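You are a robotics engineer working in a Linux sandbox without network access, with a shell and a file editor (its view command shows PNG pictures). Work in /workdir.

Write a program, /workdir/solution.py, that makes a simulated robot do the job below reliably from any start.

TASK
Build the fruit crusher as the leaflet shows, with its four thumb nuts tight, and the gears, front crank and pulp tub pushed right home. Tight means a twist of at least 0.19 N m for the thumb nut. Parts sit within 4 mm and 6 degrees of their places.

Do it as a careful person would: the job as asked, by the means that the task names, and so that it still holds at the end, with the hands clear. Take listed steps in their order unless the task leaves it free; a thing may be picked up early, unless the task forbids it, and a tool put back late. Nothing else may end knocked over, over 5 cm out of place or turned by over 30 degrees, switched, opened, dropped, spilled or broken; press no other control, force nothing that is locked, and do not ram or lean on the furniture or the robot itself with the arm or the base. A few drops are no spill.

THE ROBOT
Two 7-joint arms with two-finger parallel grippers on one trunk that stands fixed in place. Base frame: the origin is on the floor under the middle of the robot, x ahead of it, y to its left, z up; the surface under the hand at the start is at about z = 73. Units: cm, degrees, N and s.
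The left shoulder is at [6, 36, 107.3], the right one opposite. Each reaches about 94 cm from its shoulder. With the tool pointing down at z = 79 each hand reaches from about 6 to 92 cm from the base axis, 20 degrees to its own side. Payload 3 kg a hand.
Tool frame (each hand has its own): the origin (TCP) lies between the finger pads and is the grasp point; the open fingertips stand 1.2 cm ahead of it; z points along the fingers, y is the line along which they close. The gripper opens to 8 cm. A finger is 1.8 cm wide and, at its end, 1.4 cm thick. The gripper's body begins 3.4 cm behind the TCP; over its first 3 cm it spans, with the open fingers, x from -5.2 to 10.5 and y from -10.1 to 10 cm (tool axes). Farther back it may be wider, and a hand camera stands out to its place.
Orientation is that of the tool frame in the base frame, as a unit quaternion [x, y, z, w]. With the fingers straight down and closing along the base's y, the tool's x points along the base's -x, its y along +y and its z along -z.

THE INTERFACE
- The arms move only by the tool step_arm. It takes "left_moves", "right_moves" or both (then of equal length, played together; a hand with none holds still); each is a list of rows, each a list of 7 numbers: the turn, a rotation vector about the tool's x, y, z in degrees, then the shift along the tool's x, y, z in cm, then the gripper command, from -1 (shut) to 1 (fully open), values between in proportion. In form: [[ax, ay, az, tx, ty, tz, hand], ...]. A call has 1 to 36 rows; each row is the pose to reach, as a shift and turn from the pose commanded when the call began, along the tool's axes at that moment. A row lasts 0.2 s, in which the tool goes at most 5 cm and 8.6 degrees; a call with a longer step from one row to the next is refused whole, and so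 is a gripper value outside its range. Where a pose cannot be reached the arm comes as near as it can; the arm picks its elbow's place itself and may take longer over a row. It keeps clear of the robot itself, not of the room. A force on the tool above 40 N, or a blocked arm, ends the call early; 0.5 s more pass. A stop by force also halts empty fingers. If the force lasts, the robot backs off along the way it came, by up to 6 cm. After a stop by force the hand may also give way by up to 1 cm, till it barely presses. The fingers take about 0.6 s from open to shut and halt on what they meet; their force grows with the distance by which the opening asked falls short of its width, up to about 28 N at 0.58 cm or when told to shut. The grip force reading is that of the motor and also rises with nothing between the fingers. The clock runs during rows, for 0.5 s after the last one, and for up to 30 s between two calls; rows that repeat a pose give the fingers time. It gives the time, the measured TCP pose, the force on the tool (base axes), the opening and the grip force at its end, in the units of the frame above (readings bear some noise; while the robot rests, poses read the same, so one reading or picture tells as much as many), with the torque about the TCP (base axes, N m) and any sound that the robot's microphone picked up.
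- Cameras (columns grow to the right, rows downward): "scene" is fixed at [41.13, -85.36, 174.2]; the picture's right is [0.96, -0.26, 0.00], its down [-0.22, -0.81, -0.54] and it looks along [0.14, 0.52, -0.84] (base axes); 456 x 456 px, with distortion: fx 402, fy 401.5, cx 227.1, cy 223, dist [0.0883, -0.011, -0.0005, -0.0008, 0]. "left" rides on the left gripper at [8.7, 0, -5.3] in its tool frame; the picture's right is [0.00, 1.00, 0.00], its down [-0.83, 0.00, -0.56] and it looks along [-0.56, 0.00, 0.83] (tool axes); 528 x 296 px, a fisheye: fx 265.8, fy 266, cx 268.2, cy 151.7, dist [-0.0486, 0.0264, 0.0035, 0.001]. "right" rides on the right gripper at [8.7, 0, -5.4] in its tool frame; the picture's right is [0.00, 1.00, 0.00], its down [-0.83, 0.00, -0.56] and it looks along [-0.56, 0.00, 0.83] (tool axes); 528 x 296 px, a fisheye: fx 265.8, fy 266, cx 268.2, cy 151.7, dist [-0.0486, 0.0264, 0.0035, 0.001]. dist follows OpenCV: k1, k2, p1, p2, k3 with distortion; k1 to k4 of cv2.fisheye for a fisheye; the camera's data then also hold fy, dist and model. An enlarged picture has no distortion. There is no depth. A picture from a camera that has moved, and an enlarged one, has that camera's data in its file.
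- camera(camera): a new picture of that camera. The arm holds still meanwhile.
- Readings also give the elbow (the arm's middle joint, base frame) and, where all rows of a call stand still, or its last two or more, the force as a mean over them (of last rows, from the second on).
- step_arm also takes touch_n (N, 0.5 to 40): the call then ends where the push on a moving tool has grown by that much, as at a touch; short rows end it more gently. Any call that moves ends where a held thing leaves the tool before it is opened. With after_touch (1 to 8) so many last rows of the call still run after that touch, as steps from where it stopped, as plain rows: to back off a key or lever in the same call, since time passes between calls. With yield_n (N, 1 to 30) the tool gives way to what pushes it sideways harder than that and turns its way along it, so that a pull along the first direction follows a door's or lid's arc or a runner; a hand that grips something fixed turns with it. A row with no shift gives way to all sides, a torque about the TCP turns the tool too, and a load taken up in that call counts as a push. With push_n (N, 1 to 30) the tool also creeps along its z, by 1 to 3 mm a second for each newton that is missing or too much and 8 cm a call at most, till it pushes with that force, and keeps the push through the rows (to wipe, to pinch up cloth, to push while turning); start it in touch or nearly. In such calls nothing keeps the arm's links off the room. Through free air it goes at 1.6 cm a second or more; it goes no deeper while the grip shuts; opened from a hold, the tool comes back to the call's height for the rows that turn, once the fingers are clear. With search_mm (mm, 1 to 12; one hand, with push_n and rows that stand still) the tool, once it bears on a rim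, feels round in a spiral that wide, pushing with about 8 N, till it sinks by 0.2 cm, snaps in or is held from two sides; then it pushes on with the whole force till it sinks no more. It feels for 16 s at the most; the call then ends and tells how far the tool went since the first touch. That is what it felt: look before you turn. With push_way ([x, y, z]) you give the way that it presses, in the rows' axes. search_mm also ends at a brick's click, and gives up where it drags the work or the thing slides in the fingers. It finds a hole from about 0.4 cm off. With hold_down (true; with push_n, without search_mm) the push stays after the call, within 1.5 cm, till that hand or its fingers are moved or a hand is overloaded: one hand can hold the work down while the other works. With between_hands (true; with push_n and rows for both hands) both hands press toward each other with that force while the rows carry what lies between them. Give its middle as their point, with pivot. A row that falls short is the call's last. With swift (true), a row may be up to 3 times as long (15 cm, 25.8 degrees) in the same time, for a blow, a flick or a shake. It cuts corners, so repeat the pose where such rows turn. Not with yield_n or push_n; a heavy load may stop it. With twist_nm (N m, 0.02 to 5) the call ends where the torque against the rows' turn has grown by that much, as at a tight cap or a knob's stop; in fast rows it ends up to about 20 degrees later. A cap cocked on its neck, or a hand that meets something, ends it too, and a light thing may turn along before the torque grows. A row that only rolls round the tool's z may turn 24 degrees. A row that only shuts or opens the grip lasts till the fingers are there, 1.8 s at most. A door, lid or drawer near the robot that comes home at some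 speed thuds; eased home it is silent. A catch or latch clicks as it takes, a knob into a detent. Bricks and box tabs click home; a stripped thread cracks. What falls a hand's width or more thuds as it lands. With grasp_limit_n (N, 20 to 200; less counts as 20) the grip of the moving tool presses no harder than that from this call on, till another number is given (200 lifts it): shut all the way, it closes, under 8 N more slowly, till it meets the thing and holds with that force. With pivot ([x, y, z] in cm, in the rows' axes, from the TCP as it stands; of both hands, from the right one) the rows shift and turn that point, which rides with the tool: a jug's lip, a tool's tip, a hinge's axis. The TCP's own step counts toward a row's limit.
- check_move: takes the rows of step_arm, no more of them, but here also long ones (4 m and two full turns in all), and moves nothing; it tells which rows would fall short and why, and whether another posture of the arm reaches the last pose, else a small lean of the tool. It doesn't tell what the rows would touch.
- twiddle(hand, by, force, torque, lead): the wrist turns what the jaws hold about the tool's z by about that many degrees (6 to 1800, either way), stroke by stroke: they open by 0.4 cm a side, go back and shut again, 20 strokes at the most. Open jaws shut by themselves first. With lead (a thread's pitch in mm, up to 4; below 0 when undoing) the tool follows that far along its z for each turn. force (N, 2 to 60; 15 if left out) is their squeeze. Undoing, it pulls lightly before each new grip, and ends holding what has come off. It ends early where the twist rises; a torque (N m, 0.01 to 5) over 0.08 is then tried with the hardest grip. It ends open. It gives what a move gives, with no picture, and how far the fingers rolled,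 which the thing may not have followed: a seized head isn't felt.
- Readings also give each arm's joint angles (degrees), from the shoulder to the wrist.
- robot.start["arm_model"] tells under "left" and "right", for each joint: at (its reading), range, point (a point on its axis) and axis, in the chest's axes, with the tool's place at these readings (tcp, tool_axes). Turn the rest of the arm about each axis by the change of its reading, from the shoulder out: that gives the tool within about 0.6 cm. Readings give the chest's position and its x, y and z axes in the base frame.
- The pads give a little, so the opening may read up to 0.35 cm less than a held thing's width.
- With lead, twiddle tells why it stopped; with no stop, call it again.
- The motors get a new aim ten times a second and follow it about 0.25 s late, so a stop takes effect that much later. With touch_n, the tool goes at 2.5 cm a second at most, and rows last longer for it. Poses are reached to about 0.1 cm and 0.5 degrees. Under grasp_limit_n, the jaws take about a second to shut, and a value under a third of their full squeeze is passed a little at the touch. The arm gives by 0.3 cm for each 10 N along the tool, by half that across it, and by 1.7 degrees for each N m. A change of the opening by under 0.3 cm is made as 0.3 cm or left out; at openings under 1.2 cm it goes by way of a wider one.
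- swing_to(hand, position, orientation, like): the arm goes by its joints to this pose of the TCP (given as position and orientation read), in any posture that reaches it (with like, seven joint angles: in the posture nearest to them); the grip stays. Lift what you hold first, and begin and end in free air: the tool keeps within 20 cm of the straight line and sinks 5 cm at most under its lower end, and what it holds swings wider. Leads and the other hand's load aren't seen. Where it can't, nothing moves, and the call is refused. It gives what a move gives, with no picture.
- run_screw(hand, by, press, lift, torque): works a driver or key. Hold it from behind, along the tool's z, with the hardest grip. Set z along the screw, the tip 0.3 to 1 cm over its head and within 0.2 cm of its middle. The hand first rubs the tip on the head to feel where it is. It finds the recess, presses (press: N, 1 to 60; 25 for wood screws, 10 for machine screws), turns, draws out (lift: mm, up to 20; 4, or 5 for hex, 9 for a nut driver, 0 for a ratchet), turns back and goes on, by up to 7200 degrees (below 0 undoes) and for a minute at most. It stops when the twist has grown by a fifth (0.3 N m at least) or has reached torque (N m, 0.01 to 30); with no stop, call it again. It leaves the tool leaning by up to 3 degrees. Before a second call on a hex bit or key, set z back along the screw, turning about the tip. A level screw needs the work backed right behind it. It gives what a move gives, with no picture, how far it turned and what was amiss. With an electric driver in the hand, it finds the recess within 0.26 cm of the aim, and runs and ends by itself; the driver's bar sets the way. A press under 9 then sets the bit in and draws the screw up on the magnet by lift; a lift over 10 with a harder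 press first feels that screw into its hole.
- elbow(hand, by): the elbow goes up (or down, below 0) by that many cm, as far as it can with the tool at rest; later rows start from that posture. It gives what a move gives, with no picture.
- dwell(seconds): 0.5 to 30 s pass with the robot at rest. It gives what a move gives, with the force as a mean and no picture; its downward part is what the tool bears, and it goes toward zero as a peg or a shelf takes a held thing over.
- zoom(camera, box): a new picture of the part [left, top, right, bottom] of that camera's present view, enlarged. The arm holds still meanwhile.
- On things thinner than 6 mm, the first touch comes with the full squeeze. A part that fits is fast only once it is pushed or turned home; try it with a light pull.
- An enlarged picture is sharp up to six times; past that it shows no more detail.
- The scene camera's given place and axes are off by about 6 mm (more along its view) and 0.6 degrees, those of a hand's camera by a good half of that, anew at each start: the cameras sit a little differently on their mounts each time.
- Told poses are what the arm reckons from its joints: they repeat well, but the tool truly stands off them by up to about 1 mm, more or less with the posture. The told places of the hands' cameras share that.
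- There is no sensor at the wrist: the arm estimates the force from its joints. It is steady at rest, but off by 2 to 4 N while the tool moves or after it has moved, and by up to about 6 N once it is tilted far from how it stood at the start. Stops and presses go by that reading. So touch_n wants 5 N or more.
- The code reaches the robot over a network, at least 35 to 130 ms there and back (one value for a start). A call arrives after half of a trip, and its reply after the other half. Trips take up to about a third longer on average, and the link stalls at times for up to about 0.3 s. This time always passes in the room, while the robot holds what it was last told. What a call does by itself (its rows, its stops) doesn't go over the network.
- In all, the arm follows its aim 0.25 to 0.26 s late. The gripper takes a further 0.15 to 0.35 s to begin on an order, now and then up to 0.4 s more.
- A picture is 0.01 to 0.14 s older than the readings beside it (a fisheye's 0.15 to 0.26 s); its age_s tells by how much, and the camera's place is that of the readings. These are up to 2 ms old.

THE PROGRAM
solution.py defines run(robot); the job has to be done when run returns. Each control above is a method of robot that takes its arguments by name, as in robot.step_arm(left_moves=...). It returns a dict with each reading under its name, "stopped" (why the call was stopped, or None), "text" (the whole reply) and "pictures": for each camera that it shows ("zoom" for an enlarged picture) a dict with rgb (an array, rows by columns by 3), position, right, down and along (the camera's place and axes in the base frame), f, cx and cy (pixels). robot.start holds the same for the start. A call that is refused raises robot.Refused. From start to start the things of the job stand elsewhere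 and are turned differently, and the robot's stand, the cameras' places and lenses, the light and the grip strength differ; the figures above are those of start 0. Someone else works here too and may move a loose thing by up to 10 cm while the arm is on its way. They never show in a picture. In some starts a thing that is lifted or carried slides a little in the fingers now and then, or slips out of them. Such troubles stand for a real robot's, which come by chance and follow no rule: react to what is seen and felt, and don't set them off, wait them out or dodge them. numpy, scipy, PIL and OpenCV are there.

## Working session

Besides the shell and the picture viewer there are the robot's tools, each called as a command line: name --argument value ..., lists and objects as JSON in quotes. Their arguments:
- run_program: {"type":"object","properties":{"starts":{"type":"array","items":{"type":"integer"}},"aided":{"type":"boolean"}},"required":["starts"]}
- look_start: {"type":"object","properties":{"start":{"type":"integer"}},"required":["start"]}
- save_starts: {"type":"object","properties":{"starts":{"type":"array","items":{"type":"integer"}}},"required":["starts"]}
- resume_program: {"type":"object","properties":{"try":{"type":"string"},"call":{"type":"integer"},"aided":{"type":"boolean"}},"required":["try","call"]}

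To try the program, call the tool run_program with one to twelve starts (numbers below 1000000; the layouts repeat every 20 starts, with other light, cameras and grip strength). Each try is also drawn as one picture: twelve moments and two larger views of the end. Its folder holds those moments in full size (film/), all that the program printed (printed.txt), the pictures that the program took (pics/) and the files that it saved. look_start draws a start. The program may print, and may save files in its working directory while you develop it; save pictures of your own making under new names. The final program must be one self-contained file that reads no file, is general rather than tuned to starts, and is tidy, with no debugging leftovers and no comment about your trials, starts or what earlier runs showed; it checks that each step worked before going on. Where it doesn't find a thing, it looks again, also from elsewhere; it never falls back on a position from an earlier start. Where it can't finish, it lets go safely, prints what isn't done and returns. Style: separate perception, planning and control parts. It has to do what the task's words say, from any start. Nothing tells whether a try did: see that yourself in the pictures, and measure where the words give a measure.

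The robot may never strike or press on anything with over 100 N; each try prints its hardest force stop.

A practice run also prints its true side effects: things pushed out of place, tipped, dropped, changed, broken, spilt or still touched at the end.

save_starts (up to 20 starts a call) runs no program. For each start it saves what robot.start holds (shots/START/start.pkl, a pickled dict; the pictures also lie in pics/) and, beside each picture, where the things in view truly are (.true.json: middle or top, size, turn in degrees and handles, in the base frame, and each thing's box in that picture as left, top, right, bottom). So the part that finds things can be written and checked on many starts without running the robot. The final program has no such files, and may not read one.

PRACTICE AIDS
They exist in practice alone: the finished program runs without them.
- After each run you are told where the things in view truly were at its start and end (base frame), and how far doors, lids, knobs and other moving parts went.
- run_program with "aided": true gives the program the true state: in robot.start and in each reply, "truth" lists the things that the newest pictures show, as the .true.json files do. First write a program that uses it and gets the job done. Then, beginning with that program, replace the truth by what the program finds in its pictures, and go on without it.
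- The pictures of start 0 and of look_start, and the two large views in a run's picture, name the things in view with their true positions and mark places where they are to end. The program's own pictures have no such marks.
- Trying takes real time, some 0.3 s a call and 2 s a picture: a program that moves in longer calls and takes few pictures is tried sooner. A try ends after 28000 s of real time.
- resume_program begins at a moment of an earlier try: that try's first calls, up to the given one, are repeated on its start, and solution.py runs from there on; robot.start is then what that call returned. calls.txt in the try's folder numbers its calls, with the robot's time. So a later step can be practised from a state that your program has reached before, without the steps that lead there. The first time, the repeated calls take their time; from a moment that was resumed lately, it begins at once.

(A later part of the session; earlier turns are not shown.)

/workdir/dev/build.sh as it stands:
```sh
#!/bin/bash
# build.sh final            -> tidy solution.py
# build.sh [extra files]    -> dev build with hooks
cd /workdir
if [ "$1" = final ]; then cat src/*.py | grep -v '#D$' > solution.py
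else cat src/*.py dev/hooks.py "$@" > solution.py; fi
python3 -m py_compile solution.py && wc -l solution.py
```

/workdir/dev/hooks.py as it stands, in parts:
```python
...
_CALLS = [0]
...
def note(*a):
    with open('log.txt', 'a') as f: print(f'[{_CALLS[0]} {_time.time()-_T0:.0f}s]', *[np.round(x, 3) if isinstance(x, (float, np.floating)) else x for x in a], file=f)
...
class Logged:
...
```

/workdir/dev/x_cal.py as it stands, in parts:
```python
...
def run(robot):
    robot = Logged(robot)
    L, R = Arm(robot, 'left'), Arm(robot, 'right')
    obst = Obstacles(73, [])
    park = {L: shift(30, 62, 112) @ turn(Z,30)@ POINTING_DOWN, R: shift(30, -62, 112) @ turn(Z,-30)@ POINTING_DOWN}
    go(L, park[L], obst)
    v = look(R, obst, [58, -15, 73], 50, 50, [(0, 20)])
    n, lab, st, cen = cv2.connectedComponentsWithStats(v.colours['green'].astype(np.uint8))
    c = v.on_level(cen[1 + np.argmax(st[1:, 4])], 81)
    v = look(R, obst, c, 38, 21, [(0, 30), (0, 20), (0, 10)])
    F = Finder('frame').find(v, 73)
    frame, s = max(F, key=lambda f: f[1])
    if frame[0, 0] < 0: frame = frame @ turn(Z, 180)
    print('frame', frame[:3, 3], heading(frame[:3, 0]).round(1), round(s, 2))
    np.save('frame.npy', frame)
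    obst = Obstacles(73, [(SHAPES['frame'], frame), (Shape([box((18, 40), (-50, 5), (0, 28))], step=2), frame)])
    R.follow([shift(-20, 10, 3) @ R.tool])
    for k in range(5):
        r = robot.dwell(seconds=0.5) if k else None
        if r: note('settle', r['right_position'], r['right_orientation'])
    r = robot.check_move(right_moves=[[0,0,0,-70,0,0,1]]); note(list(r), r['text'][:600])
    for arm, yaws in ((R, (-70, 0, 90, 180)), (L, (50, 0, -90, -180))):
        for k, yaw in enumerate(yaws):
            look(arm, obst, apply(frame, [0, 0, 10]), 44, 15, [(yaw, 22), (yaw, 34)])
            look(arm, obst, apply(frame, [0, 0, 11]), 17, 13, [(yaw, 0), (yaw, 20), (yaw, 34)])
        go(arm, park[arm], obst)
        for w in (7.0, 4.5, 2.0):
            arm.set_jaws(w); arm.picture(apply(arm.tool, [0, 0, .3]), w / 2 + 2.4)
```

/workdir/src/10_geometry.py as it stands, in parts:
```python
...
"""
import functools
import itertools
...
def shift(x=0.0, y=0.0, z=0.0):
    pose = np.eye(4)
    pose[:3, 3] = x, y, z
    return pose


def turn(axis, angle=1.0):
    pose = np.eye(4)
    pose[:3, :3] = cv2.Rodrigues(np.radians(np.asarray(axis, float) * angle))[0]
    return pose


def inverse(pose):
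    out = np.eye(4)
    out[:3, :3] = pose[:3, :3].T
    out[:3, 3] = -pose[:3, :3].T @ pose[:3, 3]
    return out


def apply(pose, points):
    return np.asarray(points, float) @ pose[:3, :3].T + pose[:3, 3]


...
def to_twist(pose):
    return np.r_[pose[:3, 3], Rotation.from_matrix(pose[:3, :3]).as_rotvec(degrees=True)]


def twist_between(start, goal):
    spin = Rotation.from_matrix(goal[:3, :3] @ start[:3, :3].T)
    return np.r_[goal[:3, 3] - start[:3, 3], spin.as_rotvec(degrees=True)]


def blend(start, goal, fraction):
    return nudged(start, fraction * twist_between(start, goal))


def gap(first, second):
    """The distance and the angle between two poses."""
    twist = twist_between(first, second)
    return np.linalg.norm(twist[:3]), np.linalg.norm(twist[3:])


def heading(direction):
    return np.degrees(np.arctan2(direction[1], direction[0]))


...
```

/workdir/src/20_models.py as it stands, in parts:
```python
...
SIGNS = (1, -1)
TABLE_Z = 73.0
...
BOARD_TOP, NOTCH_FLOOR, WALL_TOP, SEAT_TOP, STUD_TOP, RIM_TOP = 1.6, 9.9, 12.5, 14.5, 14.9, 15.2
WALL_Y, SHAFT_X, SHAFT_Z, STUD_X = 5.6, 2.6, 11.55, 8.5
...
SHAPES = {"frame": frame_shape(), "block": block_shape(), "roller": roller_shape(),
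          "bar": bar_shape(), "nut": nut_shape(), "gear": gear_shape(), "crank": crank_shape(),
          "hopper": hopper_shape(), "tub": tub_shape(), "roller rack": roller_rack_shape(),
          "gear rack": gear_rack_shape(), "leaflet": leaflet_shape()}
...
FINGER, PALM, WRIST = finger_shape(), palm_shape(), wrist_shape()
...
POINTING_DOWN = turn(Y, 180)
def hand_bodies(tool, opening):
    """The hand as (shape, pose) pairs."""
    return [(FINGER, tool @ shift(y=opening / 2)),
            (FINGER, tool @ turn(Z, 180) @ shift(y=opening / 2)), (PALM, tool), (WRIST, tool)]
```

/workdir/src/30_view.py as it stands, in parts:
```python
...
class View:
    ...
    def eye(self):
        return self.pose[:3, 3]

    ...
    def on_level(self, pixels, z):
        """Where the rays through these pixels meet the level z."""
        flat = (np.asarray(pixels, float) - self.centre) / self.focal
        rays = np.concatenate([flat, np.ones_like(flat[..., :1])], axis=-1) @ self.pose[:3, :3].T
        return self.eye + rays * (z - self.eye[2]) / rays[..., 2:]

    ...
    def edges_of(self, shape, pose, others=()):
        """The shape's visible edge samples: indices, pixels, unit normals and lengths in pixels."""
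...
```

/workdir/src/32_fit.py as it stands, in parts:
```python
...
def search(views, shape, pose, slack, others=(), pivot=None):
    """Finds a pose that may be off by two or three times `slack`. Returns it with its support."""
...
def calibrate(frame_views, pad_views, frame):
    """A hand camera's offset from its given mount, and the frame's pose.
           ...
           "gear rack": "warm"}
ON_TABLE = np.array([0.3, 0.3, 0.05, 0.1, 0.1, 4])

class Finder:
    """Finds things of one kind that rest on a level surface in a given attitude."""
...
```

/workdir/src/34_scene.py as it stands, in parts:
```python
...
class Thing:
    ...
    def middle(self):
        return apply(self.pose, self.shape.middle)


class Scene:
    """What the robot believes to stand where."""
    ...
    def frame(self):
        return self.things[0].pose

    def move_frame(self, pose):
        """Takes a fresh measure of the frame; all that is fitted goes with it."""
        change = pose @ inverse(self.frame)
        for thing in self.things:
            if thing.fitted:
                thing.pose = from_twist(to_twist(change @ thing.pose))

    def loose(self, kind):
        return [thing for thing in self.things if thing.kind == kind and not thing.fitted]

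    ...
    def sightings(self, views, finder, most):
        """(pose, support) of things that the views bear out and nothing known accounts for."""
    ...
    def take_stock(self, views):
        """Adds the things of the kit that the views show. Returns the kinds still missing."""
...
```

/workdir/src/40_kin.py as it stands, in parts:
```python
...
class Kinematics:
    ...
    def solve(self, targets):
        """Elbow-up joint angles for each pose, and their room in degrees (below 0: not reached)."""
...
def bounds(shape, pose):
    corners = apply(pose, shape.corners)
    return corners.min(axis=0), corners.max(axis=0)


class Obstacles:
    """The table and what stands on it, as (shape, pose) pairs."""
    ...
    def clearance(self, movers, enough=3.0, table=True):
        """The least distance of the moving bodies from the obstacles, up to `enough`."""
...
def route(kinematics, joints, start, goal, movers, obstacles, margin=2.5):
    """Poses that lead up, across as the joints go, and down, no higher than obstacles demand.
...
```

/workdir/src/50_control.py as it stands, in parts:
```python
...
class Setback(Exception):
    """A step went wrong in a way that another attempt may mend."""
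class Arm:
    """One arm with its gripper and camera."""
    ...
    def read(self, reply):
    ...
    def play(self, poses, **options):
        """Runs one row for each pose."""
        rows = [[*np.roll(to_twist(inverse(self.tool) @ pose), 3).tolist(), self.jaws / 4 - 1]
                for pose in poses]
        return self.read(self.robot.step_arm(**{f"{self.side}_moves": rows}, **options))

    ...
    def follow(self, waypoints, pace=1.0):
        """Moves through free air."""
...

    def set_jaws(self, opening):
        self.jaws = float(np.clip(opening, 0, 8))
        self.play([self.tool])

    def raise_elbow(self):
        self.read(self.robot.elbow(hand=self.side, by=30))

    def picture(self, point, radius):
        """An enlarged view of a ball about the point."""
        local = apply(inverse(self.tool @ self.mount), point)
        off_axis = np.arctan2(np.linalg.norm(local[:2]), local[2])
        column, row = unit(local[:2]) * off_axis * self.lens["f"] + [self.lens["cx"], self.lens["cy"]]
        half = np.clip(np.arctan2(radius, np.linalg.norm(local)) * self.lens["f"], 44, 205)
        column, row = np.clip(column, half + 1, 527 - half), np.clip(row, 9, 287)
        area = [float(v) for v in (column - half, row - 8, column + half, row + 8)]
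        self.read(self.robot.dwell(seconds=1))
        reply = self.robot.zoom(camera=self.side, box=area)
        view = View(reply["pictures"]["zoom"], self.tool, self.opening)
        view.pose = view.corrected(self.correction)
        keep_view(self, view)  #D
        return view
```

```bash
cd /workdir && cat > src/42_plan.py <<'EOF'


def viewpoints(arm, obstacles, target, distance, yaw, lean):
    """Clear, reachable tool poses that aim the camera at a point, nearest to the wish first."""
    lens = apply(arm.mount, [0, 0, distance])
    changes = sorted(itertools.product(range(-90, 91, 30), range(-40, 41, 10)),
                     key=lambda change: abs(change[0]) + 2 * abs(change[1]))
    poses = [shift(*target) @ turn(Z, yaw + swing) @ turn(Y, lean + tip) @ POINTING_DOWN @ shift(*-lens)
             for swing, tip in changes if -35 <= lean + tip <= 45]
    for pose, room in zip(poses, arm.kinematics.solve(poses)[1]):
        if room > 8 and obstacles.clearance(hand_bodies(pose, 8)) >= 3:
            yield pose


def hold(point, yaw, lean=0):
    """The tool's pose from above with the middle of its pads at a point.

    At yaw 0 the jaws close along y and the camera is toward -x; `lean` raises the camera.
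    """
    return shift(*point) @ turn(Z, yaw) @ turn(Y, lean) @ POINTING_DOWN @ shift(z=-PAD_MIDDLE)


Grip = collections.namedtuple("Grip", "pose width")
Move = collections.namedtuple("Move", "cost thing arm grip symmetry goal")

PAD_MIDDLE, HOVER, SPARE_OPENING = 0.33, 7.5, 1.2
HALF_TURNS = [np.eye(4), turn(Z, 180)]
QUARTER_ROLLS = [turn(Y, angle) for angle in range(0, 360, 90)]
SYMMETRIES = {
    "block": HALF_TURNS, "hopper": HALF_TURNS, "roller": QUARTER_ROLLS,
    "crank": [np.eye(4)], "tub": [np.eye(4)],
    "bar": [half @ turn(X, angle) for half in HALF_TURNS for angle in (0, 180)],
    "gear": [half @ roll for half in HALF_TURNS for roll in QUARTER_ROLLS],
    "nut": [turn(Z, angle) for angle in range(0, 360, 30)]}
FITTING_GRIPS = {
    "block": [Grip(hold((0, 0, 0.57), yaw), 2.5) for yaw in (0, 180)],
    "roller": [Grip(hold((0, -8.05, 0), 90), 0.9)],
    "bar": [Grip(hold((0, 0, 0.66), yaw), 1.68) for yaw in (0, 180)],
    "nut": [Grip(hold((0, 0, 1.35), yaw), 2.64) for yaw in range(0, 360, 30)],
    "gear": [Grip(turn(Y, roll) @ hold((0, -0.1, 0), 90), 5.76) for roll in (15, -15)],
    "crank": [Grip(hold((0, -1.25, 0.1), 90), 2.19)],
    "hopper": [Grip(hold((x, y, 7.2), yaw + 90 * (y == 0), lean), 0.3)
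               for x, y in ((0, 6.85), (0, -6.85), (7.35, 0), (-7.35, 0))
               for yaw in (0, 180) for lean in (0, 20)],
    "tub": [Grip(hold((-8.9, 0, 3.6), 0, lean), 2.4) for lean in (-10, -20, -30)]}


class Planner:
    """Chooses which arm takes which part, and how."""

    def __init__(self, scene, arms):
        self.scene, self.arms = scene, arms

    @staticmethod
    def _strain(arm, paths):
        """For each list of tool poses, a cost for nearness to the arm's limits; inf if beyond."""
        room = arm.kinematics.solve([pose for path in paths for pose in path])[1]
        room = room.reshape(len(paths), -1).min(axis=1)
        return np.where(room > 2, (1 - np.minimum(room, 30) / 30) ** 2 * 2, np.inf)

    def moves(self, thing, pose, goals, grips):
        """The ways of taking a part from a pose to a goal, cheapest first.

        A goal is a list of the part's poses on its way in; it is let go at the last one.
        """
        obstacles = Obstacles(self.scene.level, self.scene.bodies(thing))
        symmetries = SYMMETRIES[thing.kind]
        picks = {(g, s): [pose @ symmetry @ grip.pose @ shift(z=-back) for back in (0, 3, HOVER)]
                 for (g, grip), (s, symmetry) in itertools.product(enumerate(grips), enumerate(symmetries))
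                 if (pose @ symmetry @ grip.pose)[2, 2] < -0.6}
        puts = {(g, k): [step @ grips[g].pose for step in goal]
                for g in {g for g, _ in picks} for k, goal in enumerate(goals)}
        if not picks or not puts:
            return []

        @functools.cache
        def tightness(picking, g, k):
            spare, least = (SPARE_OPENING, 0.15) if picking else (0.3, 0.0)
            bodies = [body for tool in (picks if picking else puts)[g, k]
                      for body in hand_bodies(tool, grips[g].width + spare)]
            lowest = min(bounds(*body)[0][2] - (body[0] is not FINGER) * 0.5 for body in bodies)
            room = obstacles.clearance(bodies, 1.0, table=False)
            return 2 * (1 - room) if room > least and lowest > self.scene.level else np.inf

        rough = []
        for arm in self.arms:
            pick_strain = dict(zip(picks, self._strain(arm, list(picks.values()))))
            put_strain = dict(zip(puts, self._strain(arm, list(puts.values()))))
            for (g, s), k in itertools.product(picks, range(len(goals))):
                first, last = picks[g, s][0], puts[g, k][-1]
                distance, angle = gap(first, last)
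                cost = (pick_strain[g, s] + put_strain[g, k] + distance / 100 + angle / 400
                        + 3 * (2 + first[2, 2] + last[2, 2]))
                if np.isfinite(cost):
                    rough.append((cost, g, s, k, arm))
        found = []
        for cost, g, s, k, arm in sorted(rough, key=lambda row: row[0]):
            if found and cost > min(move.cost for move in found):
                break
            cost += tightness(True, g, s)
            if np.isfinite(cost) and np.isfinite(cost := cost + tightness(False, g, k)):
                found.append(Move(cost, thing, arm, grips[g], symmetries[s], goals[k]))
        return sorted(found, key=lambda move: move.cost)

    def to_seat(self, kind, way_in):
        """The move that brings a loose part to its seat, or None; far-off parts go first."""
        moves = [move for thing in self.scene.loose(kind)
                 for move in self.moves(thing, thing.pose, [way_in], FITTING_GRIPS[kind])[:1]]
        return min(moves, key=lambda move: move.cost - move.thing.middle[1] / 8, default=None)
EOF
sed -i 's/^import functools/import collections\nimport functools/' src/10_geometry.py
python3 - <<'EOF'
s=open('/workdir/src/50_control.py').read()
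s=s.replace('''    def set_jaws(self''','''    def creep(self, goal, speed=1.0, touch=10):
        """Moves straight to a pose at `speed` cm/s, or until it meets `touch` newtons."""
        distance, angle = gap(self.tool, goal)
        count = int(np.clip(np.ceil(max(distance, angle / 8) / (0.2 * speed)), 1, 36))
        self.play([blend(self.tool, goal, (k + 1) / count) for k in range(count)], touch_n=touch)
        return not self.stopped

    def set_jaws(self''')
s=s.replace("dwell(seconds=1)","dwell(seconds=0.5)")
open('/workdir/src/50_control.py','w').write(s)
EOF
cat > src/55_handle.py <<'EOF'


class Handler:
    """Looks at, picks up, carries and lines up things, with one arm at a time."""

    def __init__(self, robot):
        self.robot = robot
        self.left, self.right = Arm(robot, "left"), Arm(robot, "right")
        self.arm = self.left
        self.scene = Scene()
        self.planner = Planner(self.scene, [self.right, self.left])
        self.frames = {}
        self.headroom = TALLEST
        self.load = self.grip = self.grasp = None

    # ---- Moving ----

    def obstacles(self):
        return Obstacles(self.scene.level + self.headroom, self.scene.bodies(self.load))

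    def movers(self, tool):
        held = [(self.load.shape, tool @ self.grasp)] if self.load else []
        return hand_bodies(tool, self.arm.opening) + held

    def travel(self, goal):
        arm = self.arm
        path = route(arm.kinematics, arm.joints, arm.tool, goal, self.movers, self.obstacles())
        arm.follow(path, 0.6 if self.load else 1.0)
        if abs(arm.joints[2]) > 30:
            arm.raise_elbow()

    def park(self):
        side = 1 if self.arm is self.left else -1
        self.travel(hold(self.arm.kinematics.shoulder + [24, side * 26, 4], side * 30))

    def use(self, arm):
        if arm is not self.arm:
            self.park()
            self.arm = arm

    # ---- Looking ----

    def look(self, target, distance, radius, yaw=None, lean=30):
        """A view of a ball about the target, or None if the arm can't get there."""
        yaw = self.arm.kinematics.bearing(target) if yaw is None else yaw
        for pose in viewpoints(self.arm, self.obstacles(), target, distance, yaw, lean):
            self.travel(pose)
            return self.arm.picture(target, radius)
        return None

    def find_frame(self):
        self.use(self.right)
        for spot in ((58, -15), (58, 15), (58, -45)):
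            wide = self.look([*spot, TABLE_Z], 50, 50, yaw=0, lean=20)
            for patch in wide.patches("green")[:2] if wide else ():
                view = self.look(wide.on_level(patch, TABLE_Z + 8), 40, 21, yaw=0)
                found = self.scene.sightings([view], Finder("frame"), 1) if view else []
                for pose, _ in found:
                    self.scene.things.append(Thing("frame", pose @ turn(Z, 180 * (pose[0, 0] < 0))))
                    return
        raise Setback("the frame is nowhere to be seen")

    def calibrate_camera(self):
        arm = self.arm
        target = apply(self.scene.frame, [0, 0, 10])
        bearing = arm.kinematics.bearing(target)
        side = 1 if arm is self.right else -1
        views = [self.look(target, 32, 15, bearing + side * swing, 10) for swing in (-70, 40, 150)]
        pads = []
        for opening in (6.5, 2.0):
            arm.set_jaws(opening)
            pads.append(arm.picture(apply(arm.tool, PAD_MIDDLE * Z), opening / 2 + 2.4))
        arm.set_jaws(8)
        arm.correction, self.frames[arm] = calibrate([v for v in views if v], pads, self.scene.frame)
        note('calibrated', arm.side, arm.correction, to_twist(self.frames[arm]))  #D
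        self.scene.move_frame(self.frames[arm])
        self.scene.level = np.mean([frame[2, 3] for frame in self.frames.values()])

    def sweep(self, spots, swing=0):
        """Views from above of spots given in the frame's axes."""
        targets = apply(self.scene.frame, [(*spot, 0) for spot in spots])
        views = [self.look(target, 47, 26, self.arm.kinematics.bearing(target) + swing)
                 for target in targets]
        return [view for view in views if view]

    def survey(self):
        self.find_frame()
        views = []
        for arm in (self.right, self.left):
            self.use(arm)
            self.calibrate_camera()
            views += self.sweep(STATIONS[arm.side])
        missing = self.scene.take_stock(views)
        note('missing', missing)  #D
        self.headroom = 0

    def locate(self, thing):
        """Measures a loose thing from close by. Tells whether it is still there."""
        view = self.arm.picture(thing.middle, thing.shape.radius + 1.5)
        swivel = min(4, np.degrees(0.2 / thing.shape.radius))
        slack = [0.25, 0.25, 0.06, 0.2, 3 if thing.kind in ("roller", "gear") else 0.2, swivel]
        pivot = shift(*thing.middle) @ turn(Z, heading(thing.pose[:3, 1]) - 90)
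        pose, rating = search([view], thing.shape, thing.pose, slack, self.scene.bodies(thing), pivot)
        note('locate', thing.kind, twist_between(thing.pose, pose), rating)  #D
        show(view, [(thing.shape, pose)], self.scene.bodies(thing), f'locate {rating:.2f}')  #D
        if rating > SURE:
            thing.pose = pose
        return rating > SURE

    def measure_frame(self, view, *without):
        """Takes the frame's pose from a view, so that the arm's own errors drop out."""
        scene = self.scene
        scene.move_frame(self.frames[self.arm])
        pivot = shift(*self.arm.tool[:3, 3])
        pose, rating = search([view], SHAPES["frame"], scene.frame, [0.12] * 3 + [0.15] * 3,
                              scene.bodies(scene.things[0], *without), pivot)
        note('frame', twist_between(pivot, pose @ inverse(scene.frame) @ pivot), rating)  #D
        if rating > 0.35:
            scene.move_frame(pose)

    def measure_load(self, view):
        """Takes from a view how the load sits between the pads."""
        tool, load = self.arm.tool, self.load
        pivot = tool @ shift(z=PAD_MIDDLE)
        for slack in ([0.12, 0.04, 0.12, 0.5, 1.5, 0.5], [0.5, 0.05, 0.5, 1, 10, 1]):
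            pose, rating = search([view], load.shape, tool @ self.grasp, slack,
                                  self.scene.bodies(load), pivot)
            note('load', load.kind, to_twist(inverse(tool) @ pose @ self.grip.pose), rating)  #D
            if rating > SURE:
                load.pose, self.grasp = pose, inverse(tool) @ pose
                return
        show(view, [(load.shape, pose)], [], f'load? {rating:.2f}')  #D
        raise Setback(f"the {load.kind} doesn't sit in the hand as it should")

    def inspect(self, thing, slack, radius=None):
        """Measures a thing on the frame. Returns its pose in the frame's axes, or None."""
        view = self.arm.picture(thing.middle, radius or thing.shape.radius + 3)
        self.measure_frame(view)
        others = self.scene.bodies(thing)
        pose, rating = search([view], thing.shape, thing.pose, slack, others, thing.pose)
        note('inspect', thing.kind, to_twist(inverse(self.scene.frame) @ pose), rating)  #D
        show(view, [(thing.shape, pose), others[0]], others[1:], f'inspect {rating:.2f}')  #D
        if rating < SURE:
            return None
        thing.pose = pose
        return inverse(self.scene.frame) @ pose

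    # ---- Handling ----

    def pick(self, move):
        thing, grip = move.thing, move.grip
        self.use(move.arm)
        arm = self.arm
        thing.pose = thing.pose @ move.symmetry
        arm.jaws = grip.width + SPARE_OPENING
        self.travel(thing.pose @ grip.pose @ shift(z=-HOVER))
        if not self.locate(thing):
            raise Setback(f"the {thing.kind} is no longer where it was")
        tool = thing.pose @ grip.pose
        arm.follow([tool @ shift(z=-4)], 0.5)
        if not arm.creep(tool, 2.0):
            raise Setback(f"something is in the way of the {thing.kind}")
        arm.set_jaws(0)
        if not -0.5 < arm.opening - grip.width < 0.3:
            raise Setback(f"the jaws missed the {thing.kind}")
        self.load, self.grip, self.grasp = thing, grip, inverse(grip.pose)
        arm.follow([shift(z=4) @ arm.tool], 0.2)

    def carrying_to(self, place):
        """The tool pose that has the load at a place given in the frame's axes."""
        return self.scene.frame @ place @ inverse(self.grasp)

    def line_up(self, place, focus, radius):
        """Brings the load to a place on the frame by looking at both in one view."""
        for _ in range(4):
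            view = self.arm.picture(apply(self.scene.frame, focus), radius)
            self.measure_load(view)
            self.measure_frame(view)
            show(view, [(self.load.shape, self.load.pose), self.scene.bodies()[0]], self.scene.bodies(self.load)[1:], 'line up')  #D
            goal = self.carrying_to(place)
            distance, angle = gap(self.arm.tool, goal)
            note('line up', twist_between(self.arm.tool, goal))  #D
            if distance < 0.25 and angle < 1:
                return
            self.arm.creep(goal, 2.0)

    def slide(self, place, speed=0.8, touch=9):
        """Eases the load to a place on the frame. Returns how far short of it the load ends."""
        goal = self.carrying_to(place)
        self.arm.creep(goal, speed, touch)
        note('slide', to_twist(inverse(self.scene.frame @ place) @ self.arm.tool @ self.grasp), self.arm.stopped)  #D
        return gap(self.arm.tool @ self.grasp, goal @ self.grasp)[0]

    def let_go(self, spare=0.8):
        self.load.pose = self.arm.tool @ self.grasp
        self.load = None
        self.arm.set_jaws(self.grip.width + spare)

    def withdraw(self, distance=HOVER):
        self.arm.follow([self.arm.tool @ shift(z=-distance)], 0.3)
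EOF
python3 - <<'EOF'
s=open('/workdir/src/42_plan.py').read()
s=s.replace("PAD_MIDDLE, HOVER, SPARE_OPENING = 0.33, 7.5, 1.2\n",'''PAD_MIDDLE, HOVER, SPARE_OPENING, TALLEST = 0.33, 7.5, 1.2, 27.0
STATIONS = {"right": [(-10, -8), (-8, -36), (14, -38), (24, -24), (16, -4)],
            "left": [(16, 20), (14, 46), (-8, 46), (-8, 20)]}
''')
open('/workdir/src/42_plan.py','w').write(s)
s=open('/workdir/src/32_fit.py').read()
s=s.replace("ON_TABLE = ","SURE = 0.45\nON_TABLE = ")
open('/workdir/src/32_fit.py','w').write(s)
EOF
cat > src/60_job.py <<'EOF'


# ======================================================================================
# The job
# ======================================================================================

class Builder(Handler):
    """The leaflet's steps. Places are given in the frame's axes."""

    def fetch(self, kind, way_in):
        move = self.planner.to_seat(kind, [self.scene.frame @ place for place in way_in])
        if move is None:
            raise Setback(f"no {kind} can be brought to its place")
        note('move', move.arm.side, kind, move.thing.middle, move.cost)  #D
        self.pick(move)
        self.scene.move_frame(self.frames[self.arm])
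        self.travel(self.carrying_to(way_in[0]))
        return self.load

    def fit_block(self, end, side):
        seat = shift(end * SHAFT_X, side * WALL_Y, NOTCH_FLOOR + 1.3)
        block = self.fetch("block", [shift(z=4.5) @ seat, seat])
        self.line_up(shift(z=3.4) @ seat, seat[:3, 3] + 2 * Z, 5)
        self.slide(shift(z=2.9) @ seat)
        self.slide(shift(z=2.0) @ seat, 0.5)
        self.slide(shift(z=-0.1) @ seat)
        self.let_go()
        block.fitted = True
        self.withdraw()
        self.inspect(block, [0.1, 0.1, 0.1, 1, 1, 1])

    def fit_roller(self, end):
        seat = shift(end * SHAFT_X, 0, SHAFT_Z)
        roller = self.fetch("roller", [shift(z=6.5) @ seat, seat])
        self.line_up(shift(z=4.2) @ seat, seat[:3, 3] + [0, -6, 3], 7)
        self.slide(shift(z=3.6) @ seat)
        self.slide(shift(z=2.6) @ seat, 0.5)
        self.slide(shift(z=-0.05) @ seat)
        self.let_go()
        roller.fitted = True
        self.withdraw()
        self.inspect(roller, [0.1, 0.1, 0.1, 0.5, 2, 0.5])

    def fit_bar(self, side):
        seat = shift(0, side * WALL_Y, WALL_TOP + 0.5)
        bar = self.fetch("bar", [shift(z=4.5) @ seat, shift(z=0.6) @ seat])
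        self.line_up(shift(z=3.2) @ seat, apply(inverse(self.scene.frame) @ self.arm.tool, [4.5, 0, 1]), 9)
        self.slide(shift(z=2.7) @ seat)
        self.slide(shift(z=1.9) @ seat, 0.5)
        self.slide(shift(z=0.5) @ seat)
        self.let_go()
        bar.fitted, bar.pose = True, self.scene.frame @ seat
        self.withdraw()
        self.inspect(bar, [0.1, 0.1, 0.15, 0.5, 0.7, 0.5])

    def fit_nut(self, end, side):
        seat = shift(end * STUD_X, side * WALL_Y, STUD_TOP + 1.6)
        nut = self.fetch("nut", [shift(z=2) @ seat, seat])
        self.line_up(shift(z=0.9) @ seat, seat[:3, 3] - Z, 5)
        self.slide(shift(z=0.3) @ seat)
        self.slide(shift(z=-1.4) @ seat, 0.4, 6)
        self.load = None
        for _ in range(4):
            self.arm.read(self.robot.twiddle(hand=self.arm.side, by=720, force=15, torque=0.3, lead=1.25))
            note('nut z', (inverse(self.scene.frame) @ self.arm.tool @ self.grasp)[:3, 3])  #D
            self.arm.picture(apply(self.scene.frame, seat[:3, 3] - 2 * Z), 4)
        nut.fitted, nut.pose = True, self.arm.tool @ self.grasp
        self.withdraw()
        self.inspect(nut, [0.05, 0.05, 0.3, 0.5, 0.5, 0.1])

    def steps(self):
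        corners = [(end, side) for side in SIGNS for end in SIGNS]
        return ([("survey", self.survey, ())]
                + [("block", self.fit_block, corner) for corner in corners]
                + [("roller", self.fit_roller, (end,)) for end in SIGNS]
                + [("bar", self.fit_bar, (side,)) for side in SIGNS]
                + [("nut", self.fit_nut, corner) for corner in corners])
EOF
cat >> dev/hooks.py <<'EOF'
def show(view, items, others=(), txt=''):
    im = np.ascontiguousarray(view.rgb[:, :, ::-1])
    for k, (sh, T) in enumerate(items):
        px = view.edges_of(sh, T, [o for j, o in enumerate(items) if j != k] + list(others))[1]
        for p in px: cv2.circle(im, tuple(np.round(p * 16).astype(int)), 10, (255, 0, 255) if k == 0 else (0, 255, 255), -1, cv2.LINE_AA, 4)
    cv2.putText(im, txt, (3, 520), 0, 0.6, (0, 0, 255), 2)
    cv2.imwrite(f'o{_CALLS[0]:04d}.jpg', im, [cv2.IMWRITE_JPEG_QUALITY, 88])
    names = {id(v): k for k, v in SHAPES.items()}
    with open('shown.pkl', 'ab') as f:
        _pickle.dump(dict(call=view.call, txt=txt, items=[(names.get(id(s)), T) for s, T in items], others=[(names.get(id(s)), T) for s, T in others]), f)
EOF
cat > dev/x_run.py <<'EOF'

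def save_state(b, k):
    d = dict(step=k, calls=_CALLS[0], start={a: v for a, v in b.robot.start.items() if a not in ('pictures', 'truth')},
             pics={s: {a: (v if a != 'rgb' else v[:4, :4]) for a, v in b.robot.start['pictures'][s].items()} for s in ('left', 'right')},
             arms={a.side: {x: v for x, v in a.__dict__.items() if x not in ('robot', 'kinematics')} for a in (b.left, b.right)},
             frames={a.side: f for a, f in b.frames.items()}, arm=b.arm.side, level=b.scene.level, headroom=b.headroom,
             things=[{x: v for x, v in t.__dict__.items() if x != 'shape'} for t in b.scene.things])
    _pickle.dump(d, open(f'state_{k:02d}_{_CALLS[0]}.pkl', 'wb'))
def run(robot):
    import base64
    robot = Logged(robot); first = 0
    if RESUME:
        d = _pickle.loads(base64.b64decode(RESUME)); robot.start = dict(d['start'], pictures=d['pics'])
    b = Builder(robot)
    if RESUME:
        first, _CALLS[0] = d['step'], d['calls']
        for a in (b.left, b.right): a.__dict__.update(d['arms'][a.side]); b.frames[a] = d['frames'][a.side]
        b.arm, b.scene.level, b.headroom = getattr(b, d['arm']), d['level'], d['headroom']
        for t in d['things']: b.scene.things.append(Thing(t['kind'], t['pose'])); b.scene.things[-1].__dict__.update(t)
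    for k, (name, f, args) in enumerate(b.steps()):
        if first <= k <= LAST + 1:
            save_state(b, k)
            if k > LAST: break
            note('=====', k, name, args); f(*args)
EOF
cat > dev/mk.sh <<'EOF'
#!/bin/bash
# mk.sh LAST [run step]  -> dev build, optionally resuming at a step of a run
cd /workdir
if [ -n "$2" ]; then f=$(ls runs/$2*/state_$(printf %02d $3)_*.pkl | tail -1); echo "RESUME='$(base64 -w0 $f)'" > /tmp/cfg.py; echo $f; else echo "RESUME=None" > /tmp/cfg.py; fi
echo "LAST=$1" >> /tmp/cfg.py
dev/build.sh /tmp/cfg.py dev/x_run.py $EXTRA
EOF
chmod +x dev/mk.sh; dev/mk.sh 9
```

```text
1509 solution.py
```

run_program --starts '[28]' --aided true

```text
start 28: the program crashed; ended at 5 s after 4 calls; force stops 0; side effects: none; picture: runs/013_start28/film.png
truly, at the start (base frame, cm): bearing block middle [49.1, 37.2, 74.3], turned 121.0 degrees; bearing block middle [45.7, 22.5, 74.3], turned -132.0 degrees; bearing block middle [30.6, 1.1, 74.3], turned -174.0 degrees; bearing block middle [42.4, 11.4, 74.3], turned 41.0 degrees; fluted roller middle [52.5, -40.0, 76.6], turned -9.0 degrees; gear middle [39.6, -43.6, 77.1], turned -1.0 degrees; keeper bar middle [35.2, -2.8, 73.5], turned -5.0 degrees; fluted roller middle [60.8, -41.4, 76.6], turned 171.0 degrees; gear middle [39.5, -49.0, 77.1], turned -1.0 degrees; keeper bar middle [39.5, -5.0, 73.5], turned 0.0 degrees; crank middle [50.3, -23.2, 74.1], turned 20.0 degrees; hopper middle [72.9, 34.3, 76.9], turned -160.0 degrees; pulp tub middle [58.8, 14.7, 75.5], turned 108.0 degrees; thumb nut middle [34.1, 34.0, 74.6], turned -86.0 degrees; thumb nut middle [32.4, 28.1, 74.6], turned -77.0 degrees; thumb nut middle [43.9, 29.4, 74.6], turned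 -90.0 degrees
truly, at the end (base frame, cm): bearing block middle [49.1, 37.2, 74.3], turned 121.0 degrees; bearing block middle [45.7, 22.5, 74.3], turned -132.0 degrees; bearing block middle [30.6, 1.1, 74.3], turned -174.0 degrees; bearing block middle [42.4, 11.4, 74.3], turned 41.0 degrees; fluted roller middle [52.5, -40.0, 76.6], turned -9.0 degrees; gear middle [39.6, -43.6, 77.1], turned -1.0 degrees; keeper bar middle [35.2, -2.8, 73.5], turned -5.0 degrees; fluted roller middle [60.8, -41.4, 76.6], turned 171.0 degrees; gear middle [39.5, -49.0, 77.1], turned -1.0 degrees; keeper bar middle [39.5, -5.0, 73.5], turned 0.0 degrees; crank middle [50.3, -23.2, 74.1], turned 20.0 degrees; hopper middle [72.9, 34.3, 76.9], turned -160.0 degrees; pulp tub middle [58.8, 14.7, 75.5], turned 108.0 degrees; thumb nut middle [34.1, 34.0, 74.6], turned -86.0 degrees; thumb nut middle [32.4, 28.1, 74.6], turned -77.0 degrees; thumb nut middle [43.9, 29.4, 74.6], turned -90.0 degrees
Traceback (most recent call last):
  File "solution.py", line 1509, in run
    note('=====', k, name, args); f(*args)
                                  ~^^^^^^^
  File "solution.py", line 1248, in survey
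    self.find_frame()
    ~~~~~~~~~~~~~~~^^
  File "solution.py", line 1216, in find_frame
    for patch in wide.patches("green")[:2] if wide else ():
                 ^^^^^^^^^^^^
AttributeError: 'View' object has no attribute 'patches'
```

```bash
cd /workdir && ls && ls src dev runs && wc -l src/*
```

```text
__pycache__
dev
pics
runs
shots
solution.py
src
start0
view
dev:
build.sh
cL.npy
cR.npy
env.py
hooks.py
m_frame.py
m_leaf.py
m_parts.py
meas.py
mk.sh
mont.py
t_cal.py
t_fr.py
t_stock.py
tile.py
tr.py
x_cal.py
x_run.py
x_survey.py
xlib.py

runs:
002_start1
003_start8
004_start8
005_start8
006_start8
007_start8
008_start0
008_start13
008_start17
008_start18
009_start17
010_start37
010_start38
011_start22
011_start27
011_start32
012_start22
012_start27
013_start28

src:
10_geometry.py
20_models.py
30_view.py
32_fit.py
34_scene.py
40_kin.py
42_plan.py
50_control.py
55_handle.py
60_job.py
  187 src/10_geometry.py
  187 src/20_models.py
  146 src/30_view.py
  238 src/32_fit.py
   81 src/34_scene.py
  119 src/40_kin.py
  111 src/42_plan.py
   92 src/50_control.py
  200 src/55_handle.py
   77 src/60_job.py
 1438 total
```

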